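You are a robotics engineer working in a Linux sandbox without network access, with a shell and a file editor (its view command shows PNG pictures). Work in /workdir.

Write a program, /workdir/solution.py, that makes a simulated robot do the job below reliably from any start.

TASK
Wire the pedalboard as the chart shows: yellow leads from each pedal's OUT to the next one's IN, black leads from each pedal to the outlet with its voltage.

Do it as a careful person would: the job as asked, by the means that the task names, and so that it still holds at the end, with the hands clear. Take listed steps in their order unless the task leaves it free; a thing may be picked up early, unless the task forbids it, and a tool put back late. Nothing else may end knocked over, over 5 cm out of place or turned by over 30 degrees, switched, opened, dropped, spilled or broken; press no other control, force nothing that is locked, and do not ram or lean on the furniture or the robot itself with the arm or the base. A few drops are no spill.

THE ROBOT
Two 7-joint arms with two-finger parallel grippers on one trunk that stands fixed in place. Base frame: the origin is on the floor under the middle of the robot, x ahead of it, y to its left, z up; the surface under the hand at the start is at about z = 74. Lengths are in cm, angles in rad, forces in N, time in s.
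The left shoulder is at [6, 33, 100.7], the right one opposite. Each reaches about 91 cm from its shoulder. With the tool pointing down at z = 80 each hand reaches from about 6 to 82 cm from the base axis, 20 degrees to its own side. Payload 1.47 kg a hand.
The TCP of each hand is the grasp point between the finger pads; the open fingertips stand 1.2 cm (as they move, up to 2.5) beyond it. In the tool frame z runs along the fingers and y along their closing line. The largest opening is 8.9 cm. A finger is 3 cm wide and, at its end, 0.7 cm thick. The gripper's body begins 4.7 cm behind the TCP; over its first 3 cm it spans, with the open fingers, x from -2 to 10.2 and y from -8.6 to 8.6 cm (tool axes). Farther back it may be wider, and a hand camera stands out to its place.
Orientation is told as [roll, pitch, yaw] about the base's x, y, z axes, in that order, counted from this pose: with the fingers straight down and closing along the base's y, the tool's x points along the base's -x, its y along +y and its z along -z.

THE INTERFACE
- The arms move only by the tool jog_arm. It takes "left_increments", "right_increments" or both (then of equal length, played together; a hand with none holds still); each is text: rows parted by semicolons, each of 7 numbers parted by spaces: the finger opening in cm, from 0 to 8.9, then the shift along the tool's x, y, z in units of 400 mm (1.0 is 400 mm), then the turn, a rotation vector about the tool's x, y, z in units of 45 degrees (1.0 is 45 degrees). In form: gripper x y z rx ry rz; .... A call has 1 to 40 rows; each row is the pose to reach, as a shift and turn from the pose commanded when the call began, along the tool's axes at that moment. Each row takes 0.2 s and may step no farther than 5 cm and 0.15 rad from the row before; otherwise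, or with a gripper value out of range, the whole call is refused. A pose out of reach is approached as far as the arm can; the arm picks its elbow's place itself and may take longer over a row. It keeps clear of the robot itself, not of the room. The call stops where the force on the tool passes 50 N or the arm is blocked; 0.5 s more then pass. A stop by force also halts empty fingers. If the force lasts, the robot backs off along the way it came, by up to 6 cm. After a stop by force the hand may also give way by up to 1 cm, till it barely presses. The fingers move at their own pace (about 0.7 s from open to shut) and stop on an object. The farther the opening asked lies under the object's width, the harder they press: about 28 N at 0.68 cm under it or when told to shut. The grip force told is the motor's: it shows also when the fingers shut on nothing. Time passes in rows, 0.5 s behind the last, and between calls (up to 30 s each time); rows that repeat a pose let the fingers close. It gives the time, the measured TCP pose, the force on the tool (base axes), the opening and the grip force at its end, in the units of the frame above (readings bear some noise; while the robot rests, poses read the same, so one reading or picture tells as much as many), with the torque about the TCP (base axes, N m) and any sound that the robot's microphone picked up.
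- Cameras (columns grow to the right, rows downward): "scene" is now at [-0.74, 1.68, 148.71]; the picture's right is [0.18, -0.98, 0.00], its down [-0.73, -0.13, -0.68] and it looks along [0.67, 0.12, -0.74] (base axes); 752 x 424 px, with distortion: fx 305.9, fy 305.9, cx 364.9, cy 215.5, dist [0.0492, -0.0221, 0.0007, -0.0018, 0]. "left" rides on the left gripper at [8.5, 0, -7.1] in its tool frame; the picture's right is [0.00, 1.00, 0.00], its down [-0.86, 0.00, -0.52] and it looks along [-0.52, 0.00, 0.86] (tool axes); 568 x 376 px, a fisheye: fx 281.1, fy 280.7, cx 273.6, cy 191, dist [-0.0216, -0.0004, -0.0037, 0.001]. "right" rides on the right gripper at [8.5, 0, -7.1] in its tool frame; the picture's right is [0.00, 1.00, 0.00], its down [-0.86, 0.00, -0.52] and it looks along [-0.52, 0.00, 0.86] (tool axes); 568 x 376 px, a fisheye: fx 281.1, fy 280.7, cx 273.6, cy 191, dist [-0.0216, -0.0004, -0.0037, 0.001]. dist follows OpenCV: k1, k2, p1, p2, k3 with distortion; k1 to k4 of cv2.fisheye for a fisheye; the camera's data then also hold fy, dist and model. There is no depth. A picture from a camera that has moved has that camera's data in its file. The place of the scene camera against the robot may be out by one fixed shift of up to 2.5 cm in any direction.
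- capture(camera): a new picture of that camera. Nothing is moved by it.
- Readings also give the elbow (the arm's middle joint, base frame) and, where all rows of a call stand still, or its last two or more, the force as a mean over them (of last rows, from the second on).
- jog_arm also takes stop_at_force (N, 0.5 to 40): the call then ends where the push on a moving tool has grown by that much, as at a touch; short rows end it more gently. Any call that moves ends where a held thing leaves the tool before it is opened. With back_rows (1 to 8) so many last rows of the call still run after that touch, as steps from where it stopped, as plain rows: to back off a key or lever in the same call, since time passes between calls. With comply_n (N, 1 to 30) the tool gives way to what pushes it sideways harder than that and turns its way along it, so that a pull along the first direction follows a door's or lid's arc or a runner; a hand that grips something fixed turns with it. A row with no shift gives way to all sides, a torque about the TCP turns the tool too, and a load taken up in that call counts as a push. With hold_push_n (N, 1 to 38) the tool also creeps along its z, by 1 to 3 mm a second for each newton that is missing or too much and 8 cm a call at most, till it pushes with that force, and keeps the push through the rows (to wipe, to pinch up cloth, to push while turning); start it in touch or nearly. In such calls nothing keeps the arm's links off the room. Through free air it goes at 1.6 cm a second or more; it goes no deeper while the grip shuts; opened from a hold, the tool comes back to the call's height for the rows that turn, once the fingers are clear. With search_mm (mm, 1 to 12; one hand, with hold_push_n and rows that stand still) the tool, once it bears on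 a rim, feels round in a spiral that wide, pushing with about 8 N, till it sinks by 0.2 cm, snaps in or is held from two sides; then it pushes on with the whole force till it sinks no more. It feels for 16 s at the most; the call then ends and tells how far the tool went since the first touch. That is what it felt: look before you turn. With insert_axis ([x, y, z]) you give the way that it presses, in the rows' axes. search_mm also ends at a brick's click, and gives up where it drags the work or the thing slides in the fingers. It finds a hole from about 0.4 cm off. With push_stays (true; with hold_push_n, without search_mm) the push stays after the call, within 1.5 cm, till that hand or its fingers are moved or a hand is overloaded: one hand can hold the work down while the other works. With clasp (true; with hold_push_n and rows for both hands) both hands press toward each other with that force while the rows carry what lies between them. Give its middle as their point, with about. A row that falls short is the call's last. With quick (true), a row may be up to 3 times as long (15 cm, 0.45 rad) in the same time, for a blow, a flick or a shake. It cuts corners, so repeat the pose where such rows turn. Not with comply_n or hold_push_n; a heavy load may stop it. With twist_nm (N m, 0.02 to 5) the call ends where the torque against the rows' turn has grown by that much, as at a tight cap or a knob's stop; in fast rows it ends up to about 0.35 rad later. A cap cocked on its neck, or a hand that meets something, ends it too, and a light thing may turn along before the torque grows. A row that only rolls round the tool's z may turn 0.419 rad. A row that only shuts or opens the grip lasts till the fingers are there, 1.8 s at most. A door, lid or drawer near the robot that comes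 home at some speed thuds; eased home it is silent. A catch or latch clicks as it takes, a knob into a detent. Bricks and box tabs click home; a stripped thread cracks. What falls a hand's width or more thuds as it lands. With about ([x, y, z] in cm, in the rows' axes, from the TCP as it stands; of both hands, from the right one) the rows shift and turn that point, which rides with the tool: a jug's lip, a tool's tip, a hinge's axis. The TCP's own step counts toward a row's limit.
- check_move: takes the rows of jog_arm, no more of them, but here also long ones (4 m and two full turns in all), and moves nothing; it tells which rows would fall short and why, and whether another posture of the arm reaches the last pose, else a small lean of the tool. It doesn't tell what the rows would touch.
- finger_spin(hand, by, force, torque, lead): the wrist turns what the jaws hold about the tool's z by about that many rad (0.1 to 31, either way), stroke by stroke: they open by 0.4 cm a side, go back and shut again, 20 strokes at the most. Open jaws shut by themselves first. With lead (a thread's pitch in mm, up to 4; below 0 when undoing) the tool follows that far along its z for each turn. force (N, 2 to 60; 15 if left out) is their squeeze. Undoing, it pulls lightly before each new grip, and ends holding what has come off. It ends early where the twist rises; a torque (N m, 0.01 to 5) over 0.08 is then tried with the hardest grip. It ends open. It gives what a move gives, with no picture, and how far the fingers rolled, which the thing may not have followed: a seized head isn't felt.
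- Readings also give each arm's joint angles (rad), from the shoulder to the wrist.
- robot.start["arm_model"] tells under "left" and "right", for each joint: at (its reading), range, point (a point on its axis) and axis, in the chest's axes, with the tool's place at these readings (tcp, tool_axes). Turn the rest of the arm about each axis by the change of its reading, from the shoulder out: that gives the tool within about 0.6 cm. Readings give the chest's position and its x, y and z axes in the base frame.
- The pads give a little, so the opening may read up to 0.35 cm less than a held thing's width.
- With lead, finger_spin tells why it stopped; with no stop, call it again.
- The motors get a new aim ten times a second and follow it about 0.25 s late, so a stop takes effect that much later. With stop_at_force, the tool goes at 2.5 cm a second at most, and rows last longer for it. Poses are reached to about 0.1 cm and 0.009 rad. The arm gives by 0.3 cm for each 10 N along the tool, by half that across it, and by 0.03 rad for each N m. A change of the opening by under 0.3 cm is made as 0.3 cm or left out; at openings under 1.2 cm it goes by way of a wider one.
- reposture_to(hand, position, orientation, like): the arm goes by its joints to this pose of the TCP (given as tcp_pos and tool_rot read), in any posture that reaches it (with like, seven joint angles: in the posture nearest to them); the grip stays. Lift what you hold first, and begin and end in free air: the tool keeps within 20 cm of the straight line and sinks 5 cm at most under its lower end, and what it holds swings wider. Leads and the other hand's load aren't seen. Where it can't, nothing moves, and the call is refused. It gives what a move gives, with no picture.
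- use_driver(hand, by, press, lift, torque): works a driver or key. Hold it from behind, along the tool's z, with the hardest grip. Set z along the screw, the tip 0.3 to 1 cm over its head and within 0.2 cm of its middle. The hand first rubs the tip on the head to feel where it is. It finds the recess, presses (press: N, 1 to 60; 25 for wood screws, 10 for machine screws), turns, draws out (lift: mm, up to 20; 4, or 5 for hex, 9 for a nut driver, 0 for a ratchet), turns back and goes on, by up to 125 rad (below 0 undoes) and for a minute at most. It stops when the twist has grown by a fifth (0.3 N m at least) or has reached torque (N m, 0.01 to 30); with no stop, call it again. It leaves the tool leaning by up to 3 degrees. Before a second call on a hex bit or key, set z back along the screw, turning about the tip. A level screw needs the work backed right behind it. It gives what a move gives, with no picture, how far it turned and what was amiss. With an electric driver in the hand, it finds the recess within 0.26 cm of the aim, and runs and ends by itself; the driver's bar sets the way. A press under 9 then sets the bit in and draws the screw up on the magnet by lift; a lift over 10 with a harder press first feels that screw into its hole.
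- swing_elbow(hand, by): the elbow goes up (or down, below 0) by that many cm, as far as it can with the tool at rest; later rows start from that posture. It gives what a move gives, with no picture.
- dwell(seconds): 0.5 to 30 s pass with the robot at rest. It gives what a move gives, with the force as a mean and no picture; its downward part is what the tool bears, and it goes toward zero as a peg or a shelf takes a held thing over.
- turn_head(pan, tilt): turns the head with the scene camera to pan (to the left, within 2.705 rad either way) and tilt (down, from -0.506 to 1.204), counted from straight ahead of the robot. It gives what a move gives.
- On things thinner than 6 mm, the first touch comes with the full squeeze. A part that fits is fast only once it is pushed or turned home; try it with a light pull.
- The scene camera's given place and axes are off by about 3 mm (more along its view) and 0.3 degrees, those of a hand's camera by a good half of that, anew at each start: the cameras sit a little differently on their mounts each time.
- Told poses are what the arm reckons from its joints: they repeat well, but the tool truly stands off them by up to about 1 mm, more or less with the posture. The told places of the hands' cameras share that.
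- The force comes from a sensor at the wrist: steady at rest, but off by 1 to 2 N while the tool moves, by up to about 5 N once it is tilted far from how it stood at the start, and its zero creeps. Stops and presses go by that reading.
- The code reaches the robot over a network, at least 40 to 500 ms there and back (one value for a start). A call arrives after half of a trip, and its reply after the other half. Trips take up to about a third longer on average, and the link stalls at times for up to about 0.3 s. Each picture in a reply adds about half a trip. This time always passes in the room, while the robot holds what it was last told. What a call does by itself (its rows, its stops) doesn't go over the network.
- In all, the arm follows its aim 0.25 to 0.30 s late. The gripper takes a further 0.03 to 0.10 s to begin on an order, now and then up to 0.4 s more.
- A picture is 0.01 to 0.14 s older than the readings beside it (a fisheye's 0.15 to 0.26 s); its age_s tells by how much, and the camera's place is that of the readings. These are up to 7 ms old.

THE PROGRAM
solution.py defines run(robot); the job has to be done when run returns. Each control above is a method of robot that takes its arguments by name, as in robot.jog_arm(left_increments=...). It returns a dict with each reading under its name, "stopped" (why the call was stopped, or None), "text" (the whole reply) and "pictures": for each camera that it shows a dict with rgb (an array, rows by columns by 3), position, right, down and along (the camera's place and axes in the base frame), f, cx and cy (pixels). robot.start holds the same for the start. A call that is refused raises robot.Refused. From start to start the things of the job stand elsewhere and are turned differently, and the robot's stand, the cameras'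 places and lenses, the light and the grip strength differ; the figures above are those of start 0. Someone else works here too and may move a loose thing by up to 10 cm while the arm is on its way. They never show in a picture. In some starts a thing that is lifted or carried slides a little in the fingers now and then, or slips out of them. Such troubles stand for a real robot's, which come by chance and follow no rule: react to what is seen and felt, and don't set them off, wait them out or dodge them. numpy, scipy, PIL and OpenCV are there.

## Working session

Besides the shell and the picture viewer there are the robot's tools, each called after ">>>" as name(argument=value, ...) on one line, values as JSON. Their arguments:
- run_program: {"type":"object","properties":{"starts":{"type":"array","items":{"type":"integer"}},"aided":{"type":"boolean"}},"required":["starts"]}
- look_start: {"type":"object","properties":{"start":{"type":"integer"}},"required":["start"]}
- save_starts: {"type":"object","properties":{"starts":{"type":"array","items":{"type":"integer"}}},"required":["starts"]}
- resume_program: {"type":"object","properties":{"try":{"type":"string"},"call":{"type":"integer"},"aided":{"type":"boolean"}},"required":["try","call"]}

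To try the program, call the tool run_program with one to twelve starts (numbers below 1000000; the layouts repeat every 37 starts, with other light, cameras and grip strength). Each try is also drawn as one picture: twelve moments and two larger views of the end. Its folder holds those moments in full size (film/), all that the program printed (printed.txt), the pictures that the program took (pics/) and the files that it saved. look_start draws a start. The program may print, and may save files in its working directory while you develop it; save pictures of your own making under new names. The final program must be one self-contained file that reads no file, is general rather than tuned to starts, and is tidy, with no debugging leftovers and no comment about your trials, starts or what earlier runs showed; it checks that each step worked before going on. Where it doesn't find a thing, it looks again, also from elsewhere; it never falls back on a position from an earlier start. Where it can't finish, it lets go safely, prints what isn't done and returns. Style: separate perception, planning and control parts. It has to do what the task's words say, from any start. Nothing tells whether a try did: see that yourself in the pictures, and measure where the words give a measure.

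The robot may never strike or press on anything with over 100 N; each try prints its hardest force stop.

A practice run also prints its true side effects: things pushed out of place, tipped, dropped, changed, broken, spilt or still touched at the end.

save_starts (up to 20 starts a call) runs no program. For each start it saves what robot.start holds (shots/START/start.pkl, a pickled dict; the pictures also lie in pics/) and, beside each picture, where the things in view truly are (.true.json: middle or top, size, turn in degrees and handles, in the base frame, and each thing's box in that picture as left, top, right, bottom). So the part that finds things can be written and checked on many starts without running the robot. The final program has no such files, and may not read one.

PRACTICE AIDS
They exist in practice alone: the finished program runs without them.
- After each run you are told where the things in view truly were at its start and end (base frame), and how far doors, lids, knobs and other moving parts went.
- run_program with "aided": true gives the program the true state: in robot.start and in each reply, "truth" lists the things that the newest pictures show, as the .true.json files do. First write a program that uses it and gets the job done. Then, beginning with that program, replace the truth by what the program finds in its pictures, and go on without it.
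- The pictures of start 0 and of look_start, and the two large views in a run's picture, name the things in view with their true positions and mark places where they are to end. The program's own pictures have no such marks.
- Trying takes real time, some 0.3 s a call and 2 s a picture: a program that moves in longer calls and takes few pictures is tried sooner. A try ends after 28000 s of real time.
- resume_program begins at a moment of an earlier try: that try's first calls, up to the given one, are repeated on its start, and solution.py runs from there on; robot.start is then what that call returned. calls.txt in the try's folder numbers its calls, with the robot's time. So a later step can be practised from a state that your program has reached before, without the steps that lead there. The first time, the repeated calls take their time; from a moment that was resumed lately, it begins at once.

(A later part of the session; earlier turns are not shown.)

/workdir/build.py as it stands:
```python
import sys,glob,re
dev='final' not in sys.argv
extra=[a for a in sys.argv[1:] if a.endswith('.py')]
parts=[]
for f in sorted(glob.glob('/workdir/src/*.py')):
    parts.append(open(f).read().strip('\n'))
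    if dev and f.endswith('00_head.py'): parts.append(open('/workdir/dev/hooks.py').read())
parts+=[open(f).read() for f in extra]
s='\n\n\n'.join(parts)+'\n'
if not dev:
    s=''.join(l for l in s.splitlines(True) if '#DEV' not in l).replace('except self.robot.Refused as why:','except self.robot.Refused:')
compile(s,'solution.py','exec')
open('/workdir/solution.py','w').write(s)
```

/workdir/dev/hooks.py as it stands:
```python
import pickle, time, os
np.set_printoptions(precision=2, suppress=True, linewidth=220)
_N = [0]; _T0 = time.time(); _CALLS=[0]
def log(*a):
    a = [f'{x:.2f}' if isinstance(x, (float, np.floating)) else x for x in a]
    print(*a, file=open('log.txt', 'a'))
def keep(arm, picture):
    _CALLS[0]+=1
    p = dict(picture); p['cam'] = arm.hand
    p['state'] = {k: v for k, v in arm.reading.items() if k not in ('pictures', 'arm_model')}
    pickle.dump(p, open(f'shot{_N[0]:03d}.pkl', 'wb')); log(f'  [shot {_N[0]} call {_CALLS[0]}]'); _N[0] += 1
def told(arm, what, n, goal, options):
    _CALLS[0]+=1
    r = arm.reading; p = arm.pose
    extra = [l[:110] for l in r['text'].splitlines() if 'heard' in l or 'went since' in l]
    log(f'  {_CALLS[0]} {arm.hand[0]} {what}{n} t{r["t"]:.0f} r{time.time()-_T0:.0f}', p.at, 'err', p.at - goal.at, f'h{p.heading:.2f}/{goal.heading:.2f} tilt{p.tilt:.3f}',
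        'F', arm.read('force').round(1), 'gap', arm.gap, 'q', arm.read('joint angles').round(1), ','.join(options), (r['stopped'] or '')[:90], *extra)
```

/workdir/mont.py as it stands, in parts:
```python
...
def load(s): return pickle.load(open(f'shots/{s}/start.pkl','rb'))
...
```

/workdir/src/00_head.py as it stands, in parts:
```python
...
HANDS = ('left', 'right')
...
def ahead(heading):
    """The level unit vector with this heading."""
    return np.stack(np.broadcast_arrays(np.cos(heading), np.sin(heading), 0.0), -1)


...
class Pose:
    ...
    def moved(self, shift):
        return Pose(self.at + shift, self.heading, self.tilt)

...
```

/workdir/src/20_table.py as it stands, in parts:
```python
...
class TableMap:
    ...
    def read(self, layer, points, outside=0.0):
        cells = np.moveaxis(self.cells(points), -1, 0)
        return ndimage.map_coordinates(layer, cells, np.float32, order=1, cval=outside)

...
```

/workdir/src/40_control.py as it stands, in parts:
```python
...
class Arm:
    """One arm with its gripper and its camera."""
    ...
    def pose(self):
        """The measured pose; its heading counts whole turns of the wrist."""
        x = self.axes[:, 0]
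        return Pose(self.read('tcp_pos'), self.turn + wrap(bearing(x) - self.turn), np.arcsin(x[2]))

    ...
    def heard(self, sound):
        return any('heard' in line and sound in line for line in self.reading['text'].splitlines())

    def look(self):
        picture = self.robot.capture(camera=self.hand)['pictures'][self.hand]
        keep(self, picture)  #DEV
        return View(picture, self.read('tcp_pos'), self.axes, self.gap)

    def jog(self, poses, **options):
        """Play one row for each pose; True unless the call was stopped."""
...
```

```bash
cd /workdir; for s in 0 1 13 26; do echo == $s; grep -n -B3 -A1 INSERT runs/012_start$s/log.txt | cut -c1-260 | head -34; done
```

```text
== 0
36-  28 l jog2 t49 r87 [64.66 28.49 84.42] err [-0.01  0.04  0.  ] h0.00/-0.00 tilt0.094 F [ 0.2 -0.3 -0.1] gap 1.39 q [ 0.   0.5  0.   1.8 -0.   0.8  0.1]  
37-  29 l jog8 t51 r95 [64.68 28.44 80.74] err [ 0.01 -0.01  0.03] h0.00/-0.00 tilt0.094 F [ 0.  -0.4  0.1] gap 1.39 q [ 0.   0.5  0.   1.8 -0.   0.7  0.1] stop_at_force 
38-  30 l jog3 t58 r117 [68.33 28.38 80.71] err [ 3.65 -0.06 -0.03] h-0.00/0.00 tilt0.063 F [-1.7 -0.5 -0.5] gap 1.39 q [ 0.   0.7  0.   1.6 -0.   0.8  0.1] hold_push_n,search_mm,insert_axis,about stopped in row 3 (left hand): it sank and bears again, or is he
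39:INSERT PHASER IN True off [ 0.06 -0.06 -0.  ] tilt -0.03 yaw 0.00
40-SEATED PHASER IN
--
89-  64 l jog8 t115 r251 [64.31 32.42 80.7 ] err [-0.09 -0.05  0.01] h-0.01/-0.00 tilt0.100 F [ 0.2 -0.2 -0.1] gap 1.39 q [ 0.   0.5 -0.   1.9  0.   0.7  0. ] stop_at_force 
90-  65 l jog1 t115 r254 [64.45 32.44 80.69] err [ 0.05 -0.03  0.  ] h0.00/-0.00 tilt0.093 F [ 0.   0.  -0.3] gap 1.39 q [0.  0.5 0.  1.8 0.  0.7 0. ]  
91-  66 l jog3 t126 r300 [71.85 33.01 80.6 ] err [ 7.4   0.57 -0.09] h-0.08/0.00 tilt0.061 F [-0.7 -1.2  0.2] gap 1.36 q [-0.   0.8  0.   1.4 -0.   0.9 -0.1] hold_push_n,search_mm,insert_axis,about stopped in row 3 (left hand): it sank and bears again, or is h
92:INSERT FUZZ OUT True off [ 3.85  0.55 -0.09] tilt -0.04 yaw -0.08
93-SEATED FUZZ OUT
--
118-  84 l jog1 t155 r379 [64.86  4.49 80.81] err [0.06 0.04 0.1 ] h-0.00/-0.00 tilt0.101 F [ 0.2 -0.5 -0.5] gap 1.39 q [ 0.3  0.7  0.2  1.5 -0.3  0.9  0.6]  
119-  85 l jog1 t156 r382 [64.73  4.48 80.67] err [-0.07  0.03 -0.04] h-0.00/-0.00 tilt0.099 F [ 0.2 -0.2 -0.2] gap 1.39 q [ 0.3  0.7  0.2  1.5 -0.3  0.9  0.6]  
120-  86 l jog3 t167 r431 [70.36  5.03 80.64] err [ 5.63  0.55 -0.03] h-0.08/-0.00 tilt0.049 F [ 3.5 -1.9 -2.4] gap 1.39 q [ 0.3  1.   0.2  1.  -0.2  1.1  0.4] hold_push_n,search_mm,insert_axis,about stopped in row 3 (left hand): it sank and bears again, or is
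121:INSERT DELAY IN True off [ 1.96  0.59 -0.07] tilt -0.05 yaw -0.08
122-SEATED DELAY IN
--
146-  103 l jog1 t194 r511 [64.92 21.97 80.74] err [ 0.1  -0.07  0.08] h-0.00/-0.00 tilt0.096 F [ 0.1 -0.6 -0.3] gap 1.36 q [ 0.1  0.6  0.1  1.8 -0.1  0.7  0.2]  
147-  104 l jog1 t195 r515 [64.76 22.03 80.67] err [-0.06 -0.01  0.01] h-0.00/-0.00 tilt0.087 F [ 0.3 -0.9 -0.4] gap 1.36 q [ 0.1  0.6  0.1  1.8 -0.1  0.7  0.2]  
148-  105 l jog3 t205 r561 [72.11 22.55 80.61] err [ 7.35  0.52 -0.06] h-0.08/-0.00 tilt0.033 F [-0.7 -0.4 -1.1] gap 1.36 q [ 0.1  0.8  0.1  1.3 -0.1  1.   0.1] hold_push_n,search_mm,insert_axis,about stopped in row 3 (left hand): it sank and bears again, or i
149:INSERT PHASER OUT True off [ 3.69  0.52 -0.05] tilt -0.06 yaw -0.08
150-SEATED PHASER OUT
--
174-  122 r jog8 t238 r641 [64.51 -1.96 80.7 ] err [-0.05 -0.09  0.03] h-0.00/-0.00 tilt0.093 F [ 0.3 -0.2 -0.5] gap 1.39 q [ 0.6  0.8 -0.2  1.4  0.1  0.9  0.5] stop_at_force 
175-  123 r jog1 t238 r644 [64.58 -1.84 80.66] err [ 0.02  0.03 -0.01] h-0.00/-0.00 tilt0.093 F [ 0.2 -0.2 -0.3] gap 1.39 q [ 0.6  0.8 -0.2  1.4  0.1  0.9  0.5]  
176-  124 r jog3 t258 r740 [68.14 -1.35 80.64] err [ 3.56  0.49 -0.02] h-0.03/-0.00 tilt0.084 F [-7.1  1.4 -2.9] gap 1.39 q [ 0.6  0.9 -0.2  1.1  0.1  1.   0.5] hold_push_n,search_mm,insert_axis,about  the right tool went since the first touch: [0.49, 0.17, 0.
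177:INSERT DELAY OUT False off [-0.02  0.52 -0.03] tilt -0.01 yaw -0.03
178-  125 r jog11 t261 r758 [68.91 -1.4  80.63] err [-0.23 -0.05 -0.01] h-0.04/-0.03 tilt0.075 F [-13.7   0.   -1.5] gap 1.39 q [ 0.6  1.  -0.2  1.1  0.1  1.1  0.5] stop_at_force 
--
361-  249 l jog1 t492 r1223 [66.77 35.69 84.48] err [-0.12  0.05 -0.01] h-0.01/-0.00 tilt0.105 F [ 0.3 -0.8  0.4] gap 1.19 q [-0.1  0.5  0.1  1.7 -0.   0.8 -0. ]  
362-  250 l jog8 t495 r1233 [66.91 35.67 80.73] err [ 0.02  0.03 -0.01] h0.00/-0.00 tilt0.096 F [ 0.  -0.4  0.6] gap 1.19 q [-0.1  0.6  0.1  1.7 -0.   0.7 -0. ] stop_at_force 
363-  251 l jog3 t507 r1294 [74.6  36.02 80.74] err [7.69 0.35 0.01] h-0.05/0.00 tilt0.072 F [-8.5 -0.3  1. ] gap 1.19 q [-0.1  0.9  0.1  1.2 -0.1  1.  -0.1] hold_push_n,search_mm,insert_axis,about  the left tool went since the first touch: [1.95, 0.21, 0.06] 
364:INSERT FUZZ 9V True off [ 6.11  0.38 -0.  ] tilt -0.03 yaw -0.05
== 1
38-  30 l jog1 t58 r109 [56.28 18.5  80.71] err [-0.07 -0.04 -0.03] h-0.02/-0.03 tilt0.108 F [-0.3  0.  -0.2] gap 1.41 q [ 0.4  0.3 -0.1  2.1  0.   0.6  0.3]  
39-  31 l jog1 t59 r112 [56.44 18.51 80.83] err [ 0.09 -0.03  0.09] h-0.03/-0.03 tilt0.108 F [-0.5 -0.3 -0.2] gap 1.41 q [ 0.4  0.3 -0.1  2.1  0.   0.6  0.2]  
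40-  32 l jog3 t65 r133 [60.05 18.44 80.73] err [ 3.61 -0.07 -0.1 ] h-0.03/-0.03 tilt0.066 F [-1.9  0.4 -0.5] gap 1.41 q [ 0.4  0.5 -0.1  1.9  0.   0.7  0.2] hold_push_n,search_mm,insert_axis,about stopped in row 3 (left hand): it sank and bears again, or is h
41:INSERT PHASER IN True off [ 0.1  -0.01 -0.01] tilt -0.04 yaw -0.01
42-SEATED PHASER IN
--
64-  47 l jog1 t92 r197 [56.42 22.66 84.46] err [-0.02  0.12 -0.02] h-0.03/-0.03 tilt0.094 F [ 0.1  0.  -0.3] gap 1.34 q [ 0.1  0.3  0.1  2.1 -0.1  0.7  0.2]  
65-  48 l jog8 t94 r206 [56.44 22.49 80.73] err [-0.   -0.05  0.01] h-0.02/-0.03 tilt0.094 F [-0.4 -0.2 -0.2] gap 1.34 q [ 0.1  0.3  0.1  2.1 -0.1  0.6  0.3] stop_at_force 
66-  49 l jog3 t100 r231 [60.2  22.5  80.69] err [ 3.76  0.01 -0.04] h-0.03/-0.02 tilt0.023 F [-4.7  0.5 -0.8] gap 1.34 q [ 0.1  0.5  0.1  1.9 -0.1  0.7  0.2] hold_push_n,search_mm,insert_axis,about stopped in row 3 (left hand): it sank and bears again, or is 
67:INSERT FUZZ OUT True off [ 0.16  0.05 -0.03] tilt -0.07 yaw -0.01
68-SEATED FUZZ OUT
--
93-  67 l jog1 t138 r320 [55.86 -5.43 80.71] err [ 0.06  0.02 -0.01] h-0.02/-0.03 tilt0.098 F [-0.4 -0.2 -0.2] gap 1.41 q [ 0.5  0.7  0.2  1.6 -0.2  0.8  0.8]  
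94-  68 l jog1 t139 r324 [55.76 -5.41 80.82] err [-0.04  0.04  0.1 ] h-0.03/-0.03 tilt0.098 F [-0.5 -0.1 -0.3] gap 1.41 q [ 0.5  0.7  0.2  1.6 -0.2  0.8  0.8]  
95-  69 l jog3 t145 r351 [59.43 -5.42 80.72] err [ 3.67 -0.01 -0.1 ] h-0.04/-0.03 tilt0.068 F [-1.2  0.7 -0.2] gap 1.41 q [ 0.5  0.8  0.2  1.4 -0.2  0.9  0.7] hold_push_n,search_mm,insert_axis,about stopped in row 3 (left hand): it sank and bears again, or is 
96:INSERT DELAY IN True off [0.03 0.12 0.  ] tilt -0.03 yaw -0.01
97-SEATED DELAY IN
--
122-  87 l jog8 t185 r449 [56.08 12.15 80.64] err [ 0.01  0.   -0.1 ] h-0.03/-0.03 tilt0.103 F [-0.2 -0.4 -0.6] gap 1.41 q [ 0.6  0.4 -0.2  2.   0.1  0.6  0.3] stop_at_force 
123-  88 l jog1 t186 r452 [56.09 12.17 80.76] err [0.02 0.02 0.02] h-0.02/-0.03 tilt0.103 F [-0.1 -0.6 -0.4] gap 1.41 q [ 0.6  0.4 -0.2  2.   0.   0.6  0.4]  
124-  89 l jog3 t193 r478 [59.8  12.05 80.74] err [ 3.71 -0.12 -0.02] h-0.03/-0.02 tilt0.058 F [-1.2 -0.9 -0.9] gap 1.41 q [ 0.5  0.5 -0.1  1.8  0.1  0.7  0.3] hold_push_n,search_mm,insert_axis,about stopped in row 3 (left hand): it sank and bears again, or is
125:INSERT PHASER OUT True off [ 0.14 -0.01  0.  ] tilt -0.04 yaw -0.00
126-SEATED PHASER OUT
--
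151-  107 r jog1 t231 r566 [ 55.36 -15.81  80.72] err [-0.01 -0.06 -0.  ] h-0.03/-0.03 tilt0.100 F [-0.1  0.3 -0.2] gap 1.41 q [ 0.4  0.4 -0.1  2.1 -0.   0.6  0.4]  
152-  108 r jog1 t232 r570 [ 55.38 -15.76  80.71] err [ 0.01 -0.01 -0.01] h-0.02/-0.03 tilt0.099 F [ 0.1  0.1 -0.3] gap 1.41 q [ 0.4  0.4 -0.1  2.1  0.   0.6  0.4]  
153-  109 r jog3 t237 r590 [ 58.22 -15.84  80.67] err [ 2.84 -0.08 -0.04] h-0.02/-0.02 tilt0.060 F [ 3.3  1.  -1.9] gap 1.41 q [ 0.4  0.4 -0.1  2.   0.   0.7  0.3] hold_push_n,search_mm,insert_axis,about stopped in row 3 (right hand): it sank and bears again, 
154:INSERT REVERB IN False off [-0.75 -0.   -0.05] tilt -0.04 yaw 0.01
155-  110 r jog6 t239 r603 [ 55.9  -15.48  80.73] err [0.53 0.29 0.06] h-0.02/-0.02 tilt0.075 F [13.1  6.3 -5.6] gap 1.41 q [ 0.4  0.4 -0.1  2.1  0.   0.6  0.4]  
--
157-  112 r jog1 t242 r614 [ 55.28 -15.41  80.72] err [-0.09  0.34 -0.  ] h-0.02/-0.03 tilt0.098 F [11.  14.4 -6.6] gap 1.44 q [ 0.4  0.3 -0.1  2.1 -0.   0.6  0.4]  
158-  113 r jog1 t243 r618 [ 55.27 -15.42  80.72] err [-0.1   0.33 -0.  ] h-0.02/-0.03 tilt0.099 F [10.5 18.1 -6.6] gap 1.44 q [ 0.4  0.3 -0.1  2.1 -0.   0.6  0.4]  
159-  114 r jog3 t254 r670 [ 56.36 -15.48  80.71] err [ 1.09 -0.06 -0.01] h-0.02/-0.02 tilt0.084 F [ 3.7  0.4 -3.3] gap 1.41 q [ 0.5  0.4 -0.1  2.  -0.1  0.7  0.5] hold_push_n,search_mm,insert_axis,about stopped in row 3 (right hand): it sank and bears again, 
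160:INSERT REVERB IN False off [-2.61  0.36 -0.01] tilt -0.01 yaw 0.00
== 13
38-  30 l jog1 t53 r104 [63.43 18.2  80.71] err [ 0.02 -0.07 -0.  ] h-0.03/-0.02 tilt0.096 F [-0.1 -0.1 -0.4] gap 1.41 q [ 0.2  0.5  0.1  1.8 -0.1  0.7  0.3]  
39-  31 l jog1 t54 r106 [63.43 18.32 80.7 ] err [ 0.02  0.05 -0.01] h-0.03/-0.02 tilt0.096 F [-0.1 -0.1 -0.3] gap 1.41 q [ 0.2  0.5  0.1  1.8 -0.1  0.7  0.3]  
40-  32 l jog3 t60 r128 [67.11 18.15 80.7 ] err [ 3.68 -0.17  0.  ] h-0.02/-0.03 tilt0.063 F [-0.7 -1.1 -0.2] gap 1.41 q [ 0.2  0.7  0.1  1.6 -0.1  0.8  0.3] hold_push_n,search_mm,insert_axis,about stopped in row 3 (left hand): it sank and bears again, or is h
41:INSERT PHASER IN True off [ 0.11 -0.03 -0.01] tilt -0.04 yaw 0.00
42-SEATED PHASER IN
--
64-  47 l jog1 t84 r184 [63.52 22.27 84.45] err [-0.03  0.01  0.01] h-0.02/-0.02 tilt0.101 F [ 0.2  0.  -0.4] gap 1.37 q [ 0.1  0.5  0.1  1.8 -0.1  0.8  0.2]  
65-  48 l jog8 t87 r193 [63.53 22.24 80.63] err [-0.02 -0.02 -0.05] h-0.03/-0.02 tilt0.101 F [ 0.1 -0.1 -0.2] gap 1.37 q [ 0.1  0.5  0.1  1.9 -0.1  0.7  0.2] stop_at_force 
66-  49 l jog3 t94 r220 [67.43 22.16 80.68] err [ 3.9  -0.08  0.05] h-0.03/-0.03 tilt0.068 F [ 2.1 -0.3 -1.7] gap 1.37 q [ 0.1  0.6  0.1  1.6 -0.1  0.8  0.2] hold_push_n,search_mm,insert_axis,about stopped in row 3 (left hand): it sank and bears again, or is h
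67:INSERT FUZZ OUT True off [ 0.29 -0.01  0.  ] tilt -0.03 yaw -0.00
68-SEATED FUZZ OUT
--
94-  68 r jog1 t129 r298 [62.63 -5.71 80.74] err [-0.03 -0.06  0.06] h-0.02/-0.02 tilt0.099 F [-0.2 -0.1 -0.5] gap 1.41 q [ 0.6  0.7 -0.2  1.6  0.1  0.8  0.4]  
95-  69 r jog1 t130 r301 [62.67 -5.61 80.61] err [ 0.01  0.04 -0.07] h-0.02/-0.02 tilt0.099 F [-0.1 -0.1 -0.4] gap 1.41 q [ 0.6  0.7 -0.2  1.6  0.1  0.8  0.4]  
96-  70 r jog3 t135 r322 [65.36 -5.74 80.67] err [ 2.69 -0.13  0.06] h-0.01/-0.02 tilt0.056 F [-1.1 -0.8  0.1] gap 1.41 q [ 0.6  0.8 -0.2  1.4  0.1  0.9  0.4] hold_push_n,search_mm,insert_axis,about stopped in row 3 (right hand): it sank and bears again, or is
97:INSERT DELAY IN False off [-0.9  -0.03 -0.01] tilt -0.04 yaw 0.01
98-  71 r jog6 t137 r332 [62.64 -5.73 80.59] err [-0.02 -0.04 -0.08] h-0.01/-0.01 tilt0.058 F [-0.1  0.  -0.6] gap 1.37 q [ 0.6  0.7 -0.2  1.6  0.1  0.8  0.4]  
99-  72 r jog1 t137 r337 [62.72 -5.69 80.73] err [ 0.06 -0.04  0.05] h-0.02/-0.02 tilt0.096 F [-0.1 -0.1 -0.1] gap 1.37 q [ 0.6  0.7 -0.2  1.6  0.1  0.8  0.4] stop_at_force 
100-  73 r jog1 t138 r340 [62.7  -5.65 80.72] err [ 0.04 -0.    0.04] h-0.02/-0.02 tilt0.096 F [-0.2 -0.3 -0.3] gap 1.37 q [ 0.6  0.7 -0.2  1.6  0.1  0.8  0.4]  
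101-  74 r jog3 t145 r374 [66.09 -5.79 80.71] err [ 3.39 -0.14 -0.01] h-0.02/-0.02 tilt0.040 F [-1.7 -0.6 -0.5] gap 1.37 q [ 0.5  0.8 -0.1  1.4  0.1  1.   0.4] hold_push_n,search_mm,insert_axis,about stopped in row 3 (right hand): it sank and bears again, or i
102:INSERT DELAY IN True off [-0.17 -0.08  0.03] tilt -0.06 yaw 0.00
103-SEATED DELAY IN
--
128-  92 l jog1 t176 r456 [63.31 11.92 80.65] err [-0.04  0.06 -0.04] h-0.02/-0.02 tilt0.098 F [ 0.1 -0.1 -0.3] gap 1.37 q [ 0.2  0.6  0.2  1.7 -0.2  0.7  0.5]  
129-  93 l jog1 t177 r460 [63.47 11.89 80.71] err [0.12 0.03 0.02] h-0.03/-0.02 tilt0.091 F [ 0.1 -0.4 -0.5] gap 1.37 q [ 0.2  0.6  0.2  1.7 -0.2  0.8  0.5]  
130-  94 l jog3 t183 r485 [67.05 11.82 80.69] err [ 3.58 -0.07 -0.02] h-0.03/-0.03 tilt0.031 F [-5.4  1.4 -0.5] gap 1.37 q [ 0.2  0.8  0.2  1.4 -0.2  0.9  0.4] hold_push_n,search_mm,insert_axis,about stopped in row 3 (left hand): it sank and bears again, or is
131:INSERT PHASER OUT True off [0.1  0.05 0.  ] tilt -0.06 yaw -0.00
132-SEATED PHASER OUT
--
155-  110 r jog8 t215 r563 [ 62.48 -16.02  80.78] err [0.   0.02 0.07] h-0.02/-0.02 tilt0.098 F [-0.1 -0.2 -0.4] gap 1.41 q [ 0.4  0.5 -0.1  1.8  0.   0.7  0.3] stop_at_force 
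156-  111 r jog1 t216 r565 [ 62.48 -16.04  80.71] err [0. 0. 0.] h-0.02/-0.02 tilt0.098 F [ 0.1 -0.2 -0.6] gap 1.41 q [ 0.4  0.5 -0.1  1.8  0.   0.7  0.3]  
157-  112 r jog3 t222 r590 [ 65.91 -16.17  80.67] err [ 3.43 -0.13 -0.04] h-0.01/-0.02 tilt0.054 F [ 0.4 -0.9 -0.3] gap 1.41 q [ 0.3  0.7 -0.1  1.6  0.   0.8  0.3] hold_push_n,search_mm,insert_axis,about stopped in row 3 (right hand): it sank and bears again, 
158:INSERT REVERB IN True off [-0.16 -0.06 -0.04] tilt -0.05 yaw 0.01
159-SEATED REVERB IN
== 26
38-  30 l jog1 t52 r101 [48.42 28.19 80.78] err [ 0.05 -0.01  0.07] h-0.01/-0.00 tilt0.101 F [ 0.5 -0.4 -0.2] gap 1.41 q [ 0.5  0.1 -0.3  2.5  0.   0.5  0.1]  
39-  31 l jog1 t52 r104 [48.37 28.29 80.66] err [-0.    0.09 -0.05] h-0.00/-0.00 tilt0.101 F [ 0.3 -0.5 -0.4] gap 1.41 q [ 0.5  0.1 -0.3  2.5  0.   0.5  0.1]  
40-  32 l jog3 t58 r123 [51.35 28.19 80.71] err [ 2.98 -0.1   0.05] h-0.00/-0.00 tilt0.079 F [ 4.1 -0.5 -2.2] gap 1.41 q [ 0.4  0.2 -0.3  2.4  0.1  0.5  0. ] hold_push_n,search_mm,insert_axis,about stopped in row 3 (left hand): it sank and bears again, or is h
41:INSERT PHASER IN False off [-0.62  0.   -0.  ] tilt -0.02 yaw 0.00
42-  33 l jog6 t60 r134 [48.83 27.95 80.73] err [ 0.46 -0.25  0.02] h0.00/-0.00 tilt0.094 F [12.7 -5.1 -5.2] gap 1.41 q [ 0.4  0.1 -0.3  2.5  0.1  0.5  0.1]  
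--
44-  35 l jog1 t62 r143 [48.32 27.99 80.76] err [-0.05 -0.21  0.05] h-0.01/-0.00 tilt0.105 F [ 12.6 -13.6  -6.8] gap 1.45 q [ 0.4  0.1 -0.3  2.5  0.   0.5  0.1]  
45-  36 l jog1 t63 r145 [48.31 28.   80.76] err [-0.06 -0.2   0.05] h-0.01/-0.00 tilt0.105 F [ 10.4 -17.7  -4.2] gap 1.45 q [ 0.4  0.1 -0.3  2.5  0.   0.5  0.1]  
46-  37 l jog3 t71 r179 [51.13 28.21 80.55] err [ 2.82  0.21 -0.21] h-0.02/-0.01 tilt-0.074 F [ 3.5 -0.5 -2.5] gap 1.41 q [ 0.4  0.3 -0.3  2.2  0.   0.8  0.1] hold_push_n,search_mm,insert_axis,about stopped in row 3 (left hand): it sank and bears again, or is 
47:INSERT PHASER IN False off [-0.84  0.02 -0.16] tilt -0.18 yaw -0.02
48-  38 l jog6 t73 r190 [48.79 28.06 80.69] err [ 0.42 -0.16  0.14] h-0.02/-0.02 tilt-0.052 F [11.9 -3.3 -5.9] gap 1.41 q [ 0.4  0.2 -0.3  2.3  0.1  0.7  0. ]  
--
123-  93 l jog1 t168 r432 [48.6  28.17 83.55] err [0.18 0.01 2.82] h0.01/-0.00 tilt0.108 F [ 1.4 -1.4  0.3] gap 1.36 q [ 0.6  0.  -0.5  2.5 -0.   0.5  0.1]  stopped in row 1 (left hand): the force on the tool passed its limit at 50 N (the readings
124-  94 l jog1 t169 r437 [48.76 28.12 83.55] err [ 0.34 -0.04  2.82] h0.00/-0.00 tilt0.113 F [-3.1 -0.3  5.6] gap 1.36 q [ 0.6  0.  -0.5  2.5 -0.   0.5  0.1]  stopped in row 1 (left hand): the force on the tool passed its limit at 62 N (the readings
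125-  95 l jog3 t171 r451 [49.71 28.18 83.83] err [0.95 0.06 0.28] h-0.01/0.00 tilt0.087 F [ 0.5 -0.6 -0.3] gap 1.36 q [ 0.6  0.1 -0.5  2.4  0.1  0.6  0.1] hold_push_n,search_mm,insert_axis,about stopped in row 3 (left hand): it sank and bears again, or is hel
126:INSERT PHASER IN False off [-2.31  0.03  3.1 ] tilt -0.01 yaw -0.00
127-  96 l jog3 t173 r457 [48.4  28.2  83.84] err [-0.02  0.02  0.01] h-0.01/-0.01 tilt0.084 F [ 0.4 -0.3 -0.5] gap 1.36 q [ 0.6  0.  -0.5  2.5  0.   0.6  0.1]  
--
129-  98 l jog1 t175 r467 [48.49 28.2  83.47] err [0.07 0.04 2.74] h-0.00/-0.00 tilt0.104 F [-2.4  0.   3.5] gap 1.36 q [ 0.6  0.  -0.5  2.5 -0.   0.5  0.1]  stopped in row 1 (left hand): the force on the tool passed its limit at 70 N (the readings
130-  99 l jog1 t176 r471 [48.51 28.25 83.45] err [0.09 0.09 2.72] h0.00/-0.00 tilt0.110 F [-4.4  0.5  6.1] gap 1.36 q [ 0.6  0.  -0.5  2.5 -0.   0.5  0.1]  stopped in row 1 (left hand): the force on the tool passed its limit at 68 N (the readings
131-  100 l jog3 t184 r520 [56.64 28.47 84.88] err [8.13 0.22 1.43] h0.09/0.00 tilt0.066 F [ 0.3 -0.2 -0.6] gap 1.36 q [ 0.6  0.3 -0.5  2.1  0.   0.7  0.2] hold_push_n,search_mm,insert_axis,about  the left tool went since the first touch: [7.99, 0.22, 1.41]
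132:INSERT PHASER IN False off [4.62 0.32 4.15] tilt -0.03 yaw 0.09
133-  101 l jog11 t187 r532 [57.58 28.41 84.95] err [-0.06 -0.06  0.07] h0.08/0.09 tilt0.065 F [ 0.2 -0.2  0. ] gap 1.36 q [ 0.5  0.3 -0.4  2.1  0.2  0.7  0.1] stop_at_force 
--
163-  124 l jog1 t232 r668 [47.86 32.17 80.99] err [-0.12  0.01  0.1 ] h-0.00/-0.00 tilt0.244 F [-1.6 -0.9  1.6] gap 1.36 q [ 0.2  0.  -0.2  2.6 -0.   0.2  0.1]  
164-  125 l jog1 t232 r672 [47.97 32.14 80.87] err [-0.01 -0.02 -0.02] h-0.00/-0.00 tilt0.249 F [-1.2 -1.1  2.1] gap 1.36 q [ 0.2  0.  -0.2  2.6  0.   0.2  0. ]  
165-  126 l jog3 t242 r733 [55.11 32.82 81.84] err [7.14 0.68 0.97] h-0.08/-0.00 tilt0.112 F [-18.7   1.9   5.1] gap 1.36 q [ 0.1  0.2 -0.1  2.3  0.1  0.5 -0.2] hold_push_n,search_mm,insert_axis,about  the left tool went since the first touch: [7.0, 0.67, 1.07
166:INSERT FUZZ OUT False off [3.53 0.67 0.95] tilt -0.13 yaw -0.08
167-  127 l jog11 t244 r751 [56.31 32.96 81.92] err [0.2  0.14 0.08] h-0.08/-0.08 tilt0.117 F [-16.8   4.5   5.2] gap 1.36 q [ 0.1  0.3 -0.1  2.2  0.1  0.6 -0.1] stop_at_force 
--
215-  161 l jog1 t306 r931 [48.43 28.14 84.44] err [-0.   -0.02 -0.03] h-0.01/-0.00 tilt0.097 F [ 0.3 -0.4 -0.7] gap 1.41 q [ 0.3 -0.  -0.2  2.5 -0.   0.6  0.1]  
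216-  162 l jog8 t308 r942 [48.46 28.14 80.75] err [ 0.03 -0.02  0.03] h-0.01/-0.00 tilt0.097 F [ 0.7 -0.3  0. ] gap 1.41 q [ 0.3  0.1 -0.2  2.5  0.   0.5  0.1] stop_at_force 
217-  163 l jog3 t328 r1024 [52.44 28.36 80.73] err [ 3.98  0.22 -0.02] h0.00/-0.01 tilt0.079 F [-11.3   4.1   2.2] gap 1.36 q [ 0.3  0.2 -0.2  2.3  0.   0.5  0.1] hold_push_n,search_mm,insert_axis,about  the left tool went since the first touch: [0.06, 0.21, 
218:INSERT PHASER IN False off [0.41 0.21 0.01] tilt -0.02 yaw 0.01
```

```bash
cd /workdir; for s in 0 1 13 26; do echo == $s; cat runs/012_start$s/printed.txt | cut -c1-300| head -20; ls runs/012_start$s | grep -v shot; done; head -5 runs/012_start0/calls.txt | cut -c1-300
```

```text
== 0
Not done: the patch lead from FUZZ OUT to PHASER IN.
Not done: the patch lead from PHASER OUT to DELAY IN.
Not done: the patch lead from DELAY OUT to REVERB IN.
Not done: the power lead from FUZZ 9V to POWER 9V.
Not done: the power lead from PHASER 18V to POWER 18V.
Not done: the power lead from REVERB 24V to POWER 24V.
Not done: the power lead from DELAY 12V to POWER 12V.
calls.txt
film
film.png
log.txt
pics
printed.txt
solution.py
== 1
Not done: the patch lead from FUZZ OUT to PHASER IN.
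Not done: the patch lead from PHASER OUT to DELAY IN.
Not done: the patch lead from DELAY OUT to REVERB IN.
Not done: the power lead from FUZZ 9V to POWER 9V.
Not done: the power lead from PHASER 18V to POWER 18V.
Not done: the power lead from REVERB 24V to POWER 24V.
Not done: the power lead from DELAY 12V to POWER 12V.
calls.txt
film
film.png
log.txt
pics
printed.txt
solution.py
== 13
Not done: the patch lead from FUZZ OUT to PHASER IN.
Not done: the patch lead from PHASER OUT to DELAY IN.
Not done: the power lead from FUZZ 9V to POWER 9V.
Not done: the power lead from PHASER 18V to POWER 18V.
Not done: the power lead from REVERB 24V to POWER 24V.
Not done: the power lead from DELAY 12V to POWER 12V.
calls.txt
film
film.png
log.txt
pics
printed.txt
solution.py
== 26
Not done: the patch lead from FUZZ OUT to PHASER IN.
Not done: the patch lead from PHASER OUT to DELAY IN.
Not done: the patch lead from DELAY OUT to REVERB IN.
Not done: the power lead from FUZZ 9V to POWER 9V.
Not done: the power lead from PHASER 18V to POWER 18V.
Not done: the power lead from REVERB 24V to POWER 24V.
Not done: the power lead from DELAY 12V to POWER 12V.
calls.txt
film
film.png
log.txt
pics
printed.txt
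solution.py
1 3.6 s reposture_to
2 7.2 s reposture_to
3 7.3 s capture
4 9.7 s reposture_to
5 12.4 s reposture_to
```

```bash
cd /workdir; sed -n 40,60p runs/012_start26/log.txt | cut -c1-420; echo; sed -n 116,125p runs/012_start26/log.txt | cut -c1-420; echo; sed -n 152,175p runs/012_start1/log.txt | cut -c1-420; python - <<'E'
import pickle
for i in range(3,14):
    p=pickle.load(open(f'/workdir/runs/012_start26/shot{i:03d}.pkl','rb'))
    if i==8: print(p['state']['text'])
E
```

```text
  32 l jog3 t58 r123 [51.35 28.19 80.71] err [ 2.98 -0.1   0.05] h-0.00/-0.00 tilt0.079 F [ 4.1 -0.5 -2.2] gap 1.41 q [ 0.4  0.2 -0.3  2.4  0.1  0.5  0. ] hold_push_n,search_mm,insert_axis,about stopped in row 3 (left hand): it sank and bears again, or is held from two sides; the comm the left tool went since the first touch: [1.15, 0.01, 0.0]
INSERT PHASER IN False off [-0.62  0.   -0.  ] tilt -0.02 yaw 0.00
  33 l jog6 t60 r134 [48.83 27.95 80.73] err [ 0.46 -0.25  0.02] h0.00/-0.00 tilt0.094 F [12.7 -5.1 -5.2] gap 1.41 q [ 0.4  0.1 -0.3  2.5  0.1  0.5  0.1]  
  34 l jog2 t61 r140 [48.41 27.9  80.74] err [ 0.04 -0.3   0.03] h0.00/-0.00 tilt0.100 F [14.  -9.  -7.4] gap 1.41 q [ 0.4  0.1 -0.3  2.5  0.   0.5  0.1] stop_at_force 
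  35 l jog1 t62 r143 [48.32 27.99 80.76] err [-0.05 -0.21  0.05] h-0.01/-0.00 tilt0.105 F [ 12.6 -13.6  -6.8] gap 1.45 q [ 0.4  0.1 -0.3  2.5  0.   0.5  0.1]  
  36 l jog1 t63 r145 [48.31 28.   80.76] err [-0.06 -0.2   0.05] h-0.01/-0.00 tilt0.105 F [ 10.4 -17.7  -4.2] gap 1.45 q [ 0.4  0.1 -0.3  2.5  0.   0.5  0.1]  
  37 l jog3 t71 r179 [51.13 28.21 80.55] err [ 2.82  0.21 -0.21] h-0.02/-0.01 tilt-0.074 F [ 3.5 -0.5 -2.5] gap 1.41 q [ 0.4  0.3 -0.3  2.2  0.   0.8  0.1] hold_push_n,search_mm,insert_axis,about stopped in row 3 (left hand): it sank and bears again, or is held from two sides; the comm the left tool went since the first touch: [2.77, 0.24, -0.19]
INSERT PHASER IN False off [-0.84  0.02 -0.16] tilt -0.18 yaw -0.02
  38 l jog6 t73 r190 [48.79 28.06 80.69] err [ 0.42 -0.16  0.14] h-0.02/-0.02 tilt-0.052 F [11.9 -3.3 -5.9] gap 1.41 q [ 0.4  0.2 -0.3  2.3  0.1  0.7  0. ]  
  39 l jog4 t74 r198 [46.77 27.97 83.85] err [-0.52 -0.09 -0.84] h-0.02/-0.02 tilt-0.075 F [  8.3  -6.6 -17.7] gap 1.51 q [ 0.4  0.1 -0.3  2.4  0.   0.8  0.1]  
SETDOWN [-13.  21.]
  40 l jog21 t76 r206 [45.51 29.3  85.72] err [ 5.22 -4.72  0.72] h-0.03/-0.00 tilt-0.044 F [-0.1  0.1  0.1] gap 0.00 q [ 0.4 -0.  -0.3  2.4 -0.   0.8  0.1] stop_at_force stopped in row 7 (left hand): the held thing left the tool; the commanded pose is now the 
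  41 l jog3 t78 r210 [45.77 29.66 80.84] err [0.26 0.36 2.06] h-0.02/-0.03 tilt-0.035 F [-2.4  0.2  3.8] gap 0.00 q [ 0.4  0.1 -0.3  2.5  0.   0.6  0. ]  stopped in row 3 (left hand): the force on the tool passed its limit at 50 N (the readings
  42 l jog9 t79 r213 [45.77 29.67 80.88] err [0.26 0.37 4.1 ] h-0.02/-0.03 tilt-0.035 F [-0.6  0.3  1.8] gap 0.00 q [ 0.4  0.1 -0.3  2.5  0.   0.6  0. ] stop_at_force stopped in row 2 (left hand): the force on the tool changed by as much as was asked; the c
  43 l jog1 t80 r217 [45.84 29.77 80.93] err [0.07 0.1  0.05] h-0.02/-0.02 tilt-0.037 F [-1.6  1.8  4. ] gap 2.16 q [ 0.4  0.1 -0.3  2.5  0.   0.6  0. ]  
  44 l jog4 t82 r220 [45.77 29.64 92.94] err [-0.07 -0.13 -0.06] h-0.02/-0.02 tilt-0.035 F [0.  0.1 0. ] gap 2.08 q [ 0.4 -0.2 -0.3  2.3 -0.1  1.   0.1]  
LINK ('FUZZ OUT', 'PHASER IN') attempt 1 empty ['FUZZ OUT', 'PHASER IN']
  45 l travel0 t84 r223 [33.18 30.34 99.46] err [-0.05 -0.03 -0.04] h-0.00/-0.00 tilt0.330 F [ 1.3 -0.7 -0.5] gap 2.08 q [ 0.1 -1.1  0.   2.8 -0.   1.   0.1]  
  46 l jog2 t85 r225 [33.31 30.38 99.58] err [0.08 0.01 0.08] h-0.00/-0.00 tilt0.332 F [ 1.2 -0.7 -0.5] gap 8.88 q [ 0.1 -1.1 -0.   2.8 -0.   1.   0.1]  
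  [shot 8 call 47]
FIRST 11 [-15.63  25.53] 1.11 twin [-7.36 14.84] cost -1.11 ('left', 'FUZZ OUT', np.float64(0.0), np.True_)

CARRY hooked False
  88 l jog40 t160 r401 [39.97 24.35 84.48] err [-0.04 -0.04 -0.02] h0.42/0.41 tilt0.100 F [ 0.3 -0.4 -0.5] gap 1.41 q [ 0.5 -0.2 -0.3  2.7 -0.2  0.6  0.9] stop_at_force 
  89 l jog19 t165 r417 [46.57 28.11 84.57] err [ 0.14 -0.05  0.07] h-0.01/-0.00 tilt0.100 F [ 0.3 -0.5 -0.5] gap 1.41 q [ 0.6 -0.1 -0.5  2.5 -0.1  0.6  0.2] stop_at_force 
  [shot 20 call 90]
HOLD 1.41 [ 1.98 -0.17  2.21] [0.01 0.02]
  91 l jog1 t166 r422 [48.37 28.24 84.56] err [-0.05  0.08 -0.01] h-0.00/-0.00 tilt0.100 F [ 0.2 -0.4 -0.2] gap 1.41 q [ 0.6 -0.  -0.5  2.5 -0.   0.6  0.1]  
  92 l jog8 t167 r427 [48.41 28.16 84.54] err [-0.01  0.    3.81] h-0.00/-0.00 tilt0.107 F [ 0.5 -0.3 -0.5] gap 1.41 q [ 0.6 -0.  -0.5  2.5 -0.   0.6  0.1] stop_at_force stopped in row 3 (left hand): the force on the tool changed by as much as was asked; the c
  93 l jog1 t168 r432 [48.6  28.17 83.55] err [0.18 0.01 2.82] h0.01/-0.00 tilt0.108 F [ 1.4 -1.4  0.3] gap 1.36 q [ 0.6  0.  -0.5  2.5 -0.   0.5  0.1]  stopped in row 1 (left hand): the force on the tool passed its limit at 50 N (the readings
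  94 l jog1 t169 r437 [48.76 28.12 83.55] err [ 0.34 -0.04  2.82] h0.00/-0.00 tilt0.113 F [-3.1 -0.3  5.6] gap 1.36 q [ 0.6  0.  -0.5  2.5 -0.   0.5  0.1]  stopped in row 1 (left hand): the force on the tool passed its limit at 62 N (the readings
  95 l jog3 t171 r451 [49.71 28.18 83.83] err [0.95 0.06 0.28] h-0.01/0.00 tilt0.087 F [ 0.5 -0.6 -0.3] gap 1.36 q [ 0.6  0.1 -0.5  2.4  0.1  0.6  0.1] hold_push_n,search_mm,insert_axis,about stopped in row 3 (left hand): it sank and bears again, or is held from two sides; the comm the left tool went since the first touch: [0.82, 0.08, 0.27]

  108 r jog1 t232 r570 [ 55.38 -15.76  80.71] err [ 0.01 -0.01 -0.01] h-0.02/-0.03 tilt0.099 F [ 0.1  0.1 -0.3] gap 1.41 q [ 0.4  0.4 -0.1  2.1  0.   0.6  0.4]  
  109 r jog3 t237 r590 [ 58.22 -15.84  80.67] err [ 2.84 -0.08 -0.04] h-0.02/-0.02 tilt0.060 F [ 3.3  1.  -1.9] gap 1.41 q [ 0.4  0.4 -0.1  2.   0.   0.7  0.3] hold_push_n,search_mm,insert_axis,about stopped in row 3 (right hand): it sank and bears again, or is held from two sides; the com the right tool went since the first touch: [1.14, -0.09, -0.02]
INSERT REVERB IN False off [-0.75 -0.   -0.05] tilt -0.04 yaw 0.01
  110 r jog6 t239 r603 [ 55.9  -15.48  80.73] err [0.53 0.29 0.06] h-0.02/-0.02 tilt0.075 F [13.1  6.3 -5.6] gap 1.41 q [ 0.4  0.4 -0.1  2.1  0.   0.6  0.4]  
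  111 r jog2 t240 r610 [ 55.29 -15.41  80.73] err [-0.08  0.34  0.01] h-0.02/-0.03 tilt0.094 F [13.3 11.1 -7.1] gap 1.44 q [ 0.4  0.4 -0.1  2.1 -0.   0.6  0.4] stop_at_force 
  112 r jog1 t242 r614 [ 55.28 -15.41  80.72] err [-0.09  0.34 -0.  ] h-0.02/-0.03 tilt0.098 F [11.  14.4 -6.6] gap 1.44 q [ 0.4  0.3 -0.1  2.1 -0.   0.6  0.4]  
  113 r jog1 t243 r618 [ 55.27 -15.42  80.72] err [-0.1   0.33 -0.  ] h-0.02/-0.03 tilt0.099 F [10.5 18.1 -6.6] gap 1.44 q [ 0.4  0.3 -0.1  2.1 -0.   0.6  0.4]  
  114 r jog3 t254 r670 [ 56.36 -15.48  80.71] err [ 1.09 -0.06 -0.01] h-0.02/-0.02 tilt0.084 F [ 3.7  0.4 -3.3] gap 1.41 q [ 0.5  0.4 -0.1  2.  -0.1  0.7  0.5] hold_push_n,search_mm,insert_axis,about stopped in row 3 (right hand): it sank and bears again, or is held from two sides; the com the right tool went since the first touch: [1.04, -0.08, -0.02]
INSERT REVERB IN False off [-2.61  0.36 -0.01] tilt -0.01 yaw 0.00
  115 r jog2 t256 r677 [ 55.61 -15.49  80.75] err [ 0.23 -0.03  0.04] h-0.03/-0.02 tilt0.094 F [ 7.9  1.5 -4.9] gap 1.44 q [ 0.4  0.4 -0.1  2.1 -0.   0.6  0.4]  
  116 r jog5 t257 r690 [ 53.61 -15.25  83.86] err [-0.5   0.2  -0.89] h-0.02/-0.03 tilt0.077 F [  6.7   5.2 -17.1] gap 1.47 q [ 0.4  0.3 -0.1  2.1 -0.   0.7  0.4]  
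SETDOWN [-13. -11.]
  117 r jog24 t260 r709 [ 51.86 -14.28  84.28] err [ 4.38 -6.93 -0.72] h-0.03/-0.03 tilt0.056 F [-7.5  3.6 -8.3] gap 1.47 q [ 0.5  0.2 -0.1  2.2 -0.   0.7  0.5] stop_at_force stopped in row 9 (right hand): the force on the tool changed by as much as was asked; the 
  118 r jog3 t261 r721 [ 52.75 -14.38  81.76] err [ 0.89 -0.1   2.97] h-0.04/-0.03 tilt0.077 F [-1.6 -1.2  3.5] gap 0.00 q [ 0.4  0.3 -0.1  2.2 -0.   0.6  0.4]  stopped in row 3 (right hand): the held thing left the tool; the commanded pose is now the
  119 r jog11 t263 r727 [ 52.78 -14.32  81.75] err [ 0.92 -0.04  4.96] h-0.03/-0.03 tilt0.075 F [0.  0.2 1.1] gap 0.00 q [ 0.4  0.3 -0.1  2.2 -0.   0.6  0.4] stop_at_force stopped in row 2 (right hand): the force on the tool changed by as much as was asked; the 
  120 r jog1 t264 r732 [ 52.75 -14.33  81.73] err [-0.03 -0.01 -0.02] h-0.03/-0.03 tilt0.077 F [ 0.1  0.4 -0.1] gap 2.08 q [ 0.5  0.3 -0.1  2.2 -0.   0.6  0.4]  
  121 r jog4 t266 r735 [ 52.7  -14.35  92.94] err [-0.05 -0.02 -0.06] h-0.03/-0.03 tilt0.075 F [ 0.2  0.3 -0.4] gap 2.08 q [ 0.5  0.1 -0.1  2.1 -0.   0.9  0.4]  
LINK ('DELAY OUT', 'REVERB IN') attempt 1 empty ['DELAY OUT', 'REVERB IN']
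  122 r travel0 t268 r739 [ 40.44 -13.37  99.47] err [-0.07  0.01 -0.03] h-0.03/-0.03 tilt0.335 F [0.2 0.4 0. ] gap 2.08 q [ 0.6 -0.5  0.   2.5 -0.3  0.9  0.8]  
  123 r jog2 t269 r741 [ 40.62 -13.35  99.51] err [0.11 0.03 0.01] h-0.03/-0.03 tilt0.325 F [0.2 0.3 0. ] gap 8.90 q [ 0.6 -0.5  0.   2.5 -0.2  0.9  0.8]  
  [shot 24 call 124]
FIRST 8 [ -6.5 -18.7] -0.20 twin [-8.65 -7.98] cost 1.65 ('right', 'REVERB IN', np.float64(0.0), np.True_)
  125 r travel0 t273 r750 [ 53.75 -14.97  92.96] err [ 0.06  0.   -0.04] h-0.20/-0.20 tilt0.244 F [ 0.3  0.4 -0.3] gap 8.90 q [ 0.5  0.  -0.1  2.2 -0.2  0.7  0.7]  
  126 r jog3 t274 r752 [ 53.67 -14.93  83.56] err [-0.02  0.04  0.06] h-0.20/-0.20 tilt0.255 F [-0.1  0.6  0.1] gap 2.75 q [ 0.5  0.2 -0.1  2.3 -0.3  0.5  0.8]  
t: 85.0
left_tcp_pos: [33.31, 30.38, 99.58]
left_tool_rot: [0.005, 0.332, 3.14]
left_force: [1.2, -0.7, -0.5]
left_torque: [0.1, 0.15, 0.02]
left_finger_gap: 8.88
left_gripper_force: 0.1
left_joint angles: [0.127, -1.054, -0.005, 2.827, -0.045, 1.038, 0.138]
left_elbow: [-16.7, 35.89, 119.78]
right_tcp_pos: [35.98, -52.03, 103.63]
right_tool_rot: [-0.002, 0.201, 2.641]
right_force: [-0.2, 0.3, -0.2]
right_torque: [-0.06, -0.03, 0.0]
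right_finger_gap: 8.88
right_gripper_force: 0.1
right_joint angles: [-0.571, -0.588, -0.003, 2.429, 0.016, 1.101, -0.079]
right_elbow: [-3.99, -26.6, 127.98]
left joints allow a turn about the tool's z of: [4.363, -4.189]
chest position: [0.01, -0.03, 100.69]
chest axes: [[1.0, 0.0, 0.0], [0.0, 1.0, 0.0], [0.0, 0.0, 1.0]]
head pan, tilt: [0.276, 0.983]
stops so far: 1, the hardest at 50 N
```

```bash
cd /workdir; cat > dev/e8.py <<'E'
def run(robot):
    arms=[Arm(robot,h) for h in HANDS]
    arm=min(arms,key=lambda a:a.gap); arm.opening=0.0; arm.turn=0.0
    p0=arm.pose; way=ahead(p0.heading)
    def step(d):
        g=p0.moved(d*way)
        arm.jog([g,g,g])
        r=arm.reading
        log('STEP',d,'at',(arm.pose.at-p0.at)@way,'F',arm.read('force'),'T',arm.read('torque'),'tilt',f'{arm.pose.tilt:.3f}',arm.gap,[l for l in r['text'].splitlines() if 'heard' in l])
    arm.look()
    for d in [0.4,0.8,1.2,1.6,2.0,2.3]+list(np.arange(2.5,4.45,0.1)):
        step(d)
        if arm.heard('snap'): arm.look()
    arm.look()
    for d in np.arange(4.2,2.9,-0.2): step(d)
    arm.look()
E
python build.py dev/e8.py
```

```text
(no output)
```

>>> resume_program(try="012_start26", call=31)

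```text
start 26: the program ran to its end; ended at 93 s after 36 calls; force stops 0; side effects: pb patch0 b is still touched; picture: runs/013_start26/film.png
truly, at the start (base frame, cm): patch lead middle [41.3, 21.3, 74.3]; patch plug middle [34.8, 28.4, 74.7], turned 11.0 degrees; patch plug middle [38.3, 30.4, 74.7], turned -6.0 degrees; patch lead middle [35.7, 5.5, 74.3]; patch plug middle [32.9, 14.6, 74.7], turned -13.0 degrees; patch plug middle [36.8, 15.0, 74.7], turned -73.0 degrees; patch lead middle [36.7, -10.4, 74.3]; patch plug middle [35.8, -0.9, 74.8], turned -55.0 degrees; patch plug middle [39.7, -1.3, 74.7], turned -19.0 degrees; power lead middle [47.2, 50.6, 74.3]; power plug middle [37.3, 48.6, 74.6], turned 72.0 degrees; power plug middle [37.3, 52.6, 74.6], turned -26.0 degrees; power lead middle [56.2, 38.3, 74.3]; power plug middle [46.2, 39.2, 74.6], turned 56.0 degrees; power plug middle [47.3, 43.1, 74.6], turned -48.0 degrees; power lead middle [53.2, -14.7, 74.2]
truly, at the end (base frame, cm): patch lead middle [41.2, 28.6, 75.9]; patch plug middle [38.8, 40.2, 74.7], turned -178.0 degrees; patch plug middle [53.0, 27.9, 78.7], turned -64.0 degrees; patch lead middle [35.7, 5.5, 74.3]; patch plug middle [32.9, 14.6, 74.7], turned -13.0 degrees; patch plug middle [36.8, 15.0, 74.7], turned -73.0 degrees; patch lead middle [36.7, -10.4, 74.3]; patch plug middle [35.8, -0.9, 74.8], turned -55.0 degrees; patch plug middle [39.7, -1.3, 74.7], turned -19.0 degrees; power lead middle [47.2, 50.6, 74.3]; power plug middle [37.3, 48.6, 74.6], turned 72.0 degrees; power plug middle [37.3, 52.6, 74.6], turned -26.0 degrees; power lead middle [56.2, 38.3, 74.3]; power plug middle [46.2, 39.2, 74.6], turned 52.0 degrees; power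 plug middle [47.3, 43.1, 74.6], turned -55.0 degrees; power lead middle [53.2, -14.8, 74.2]
```

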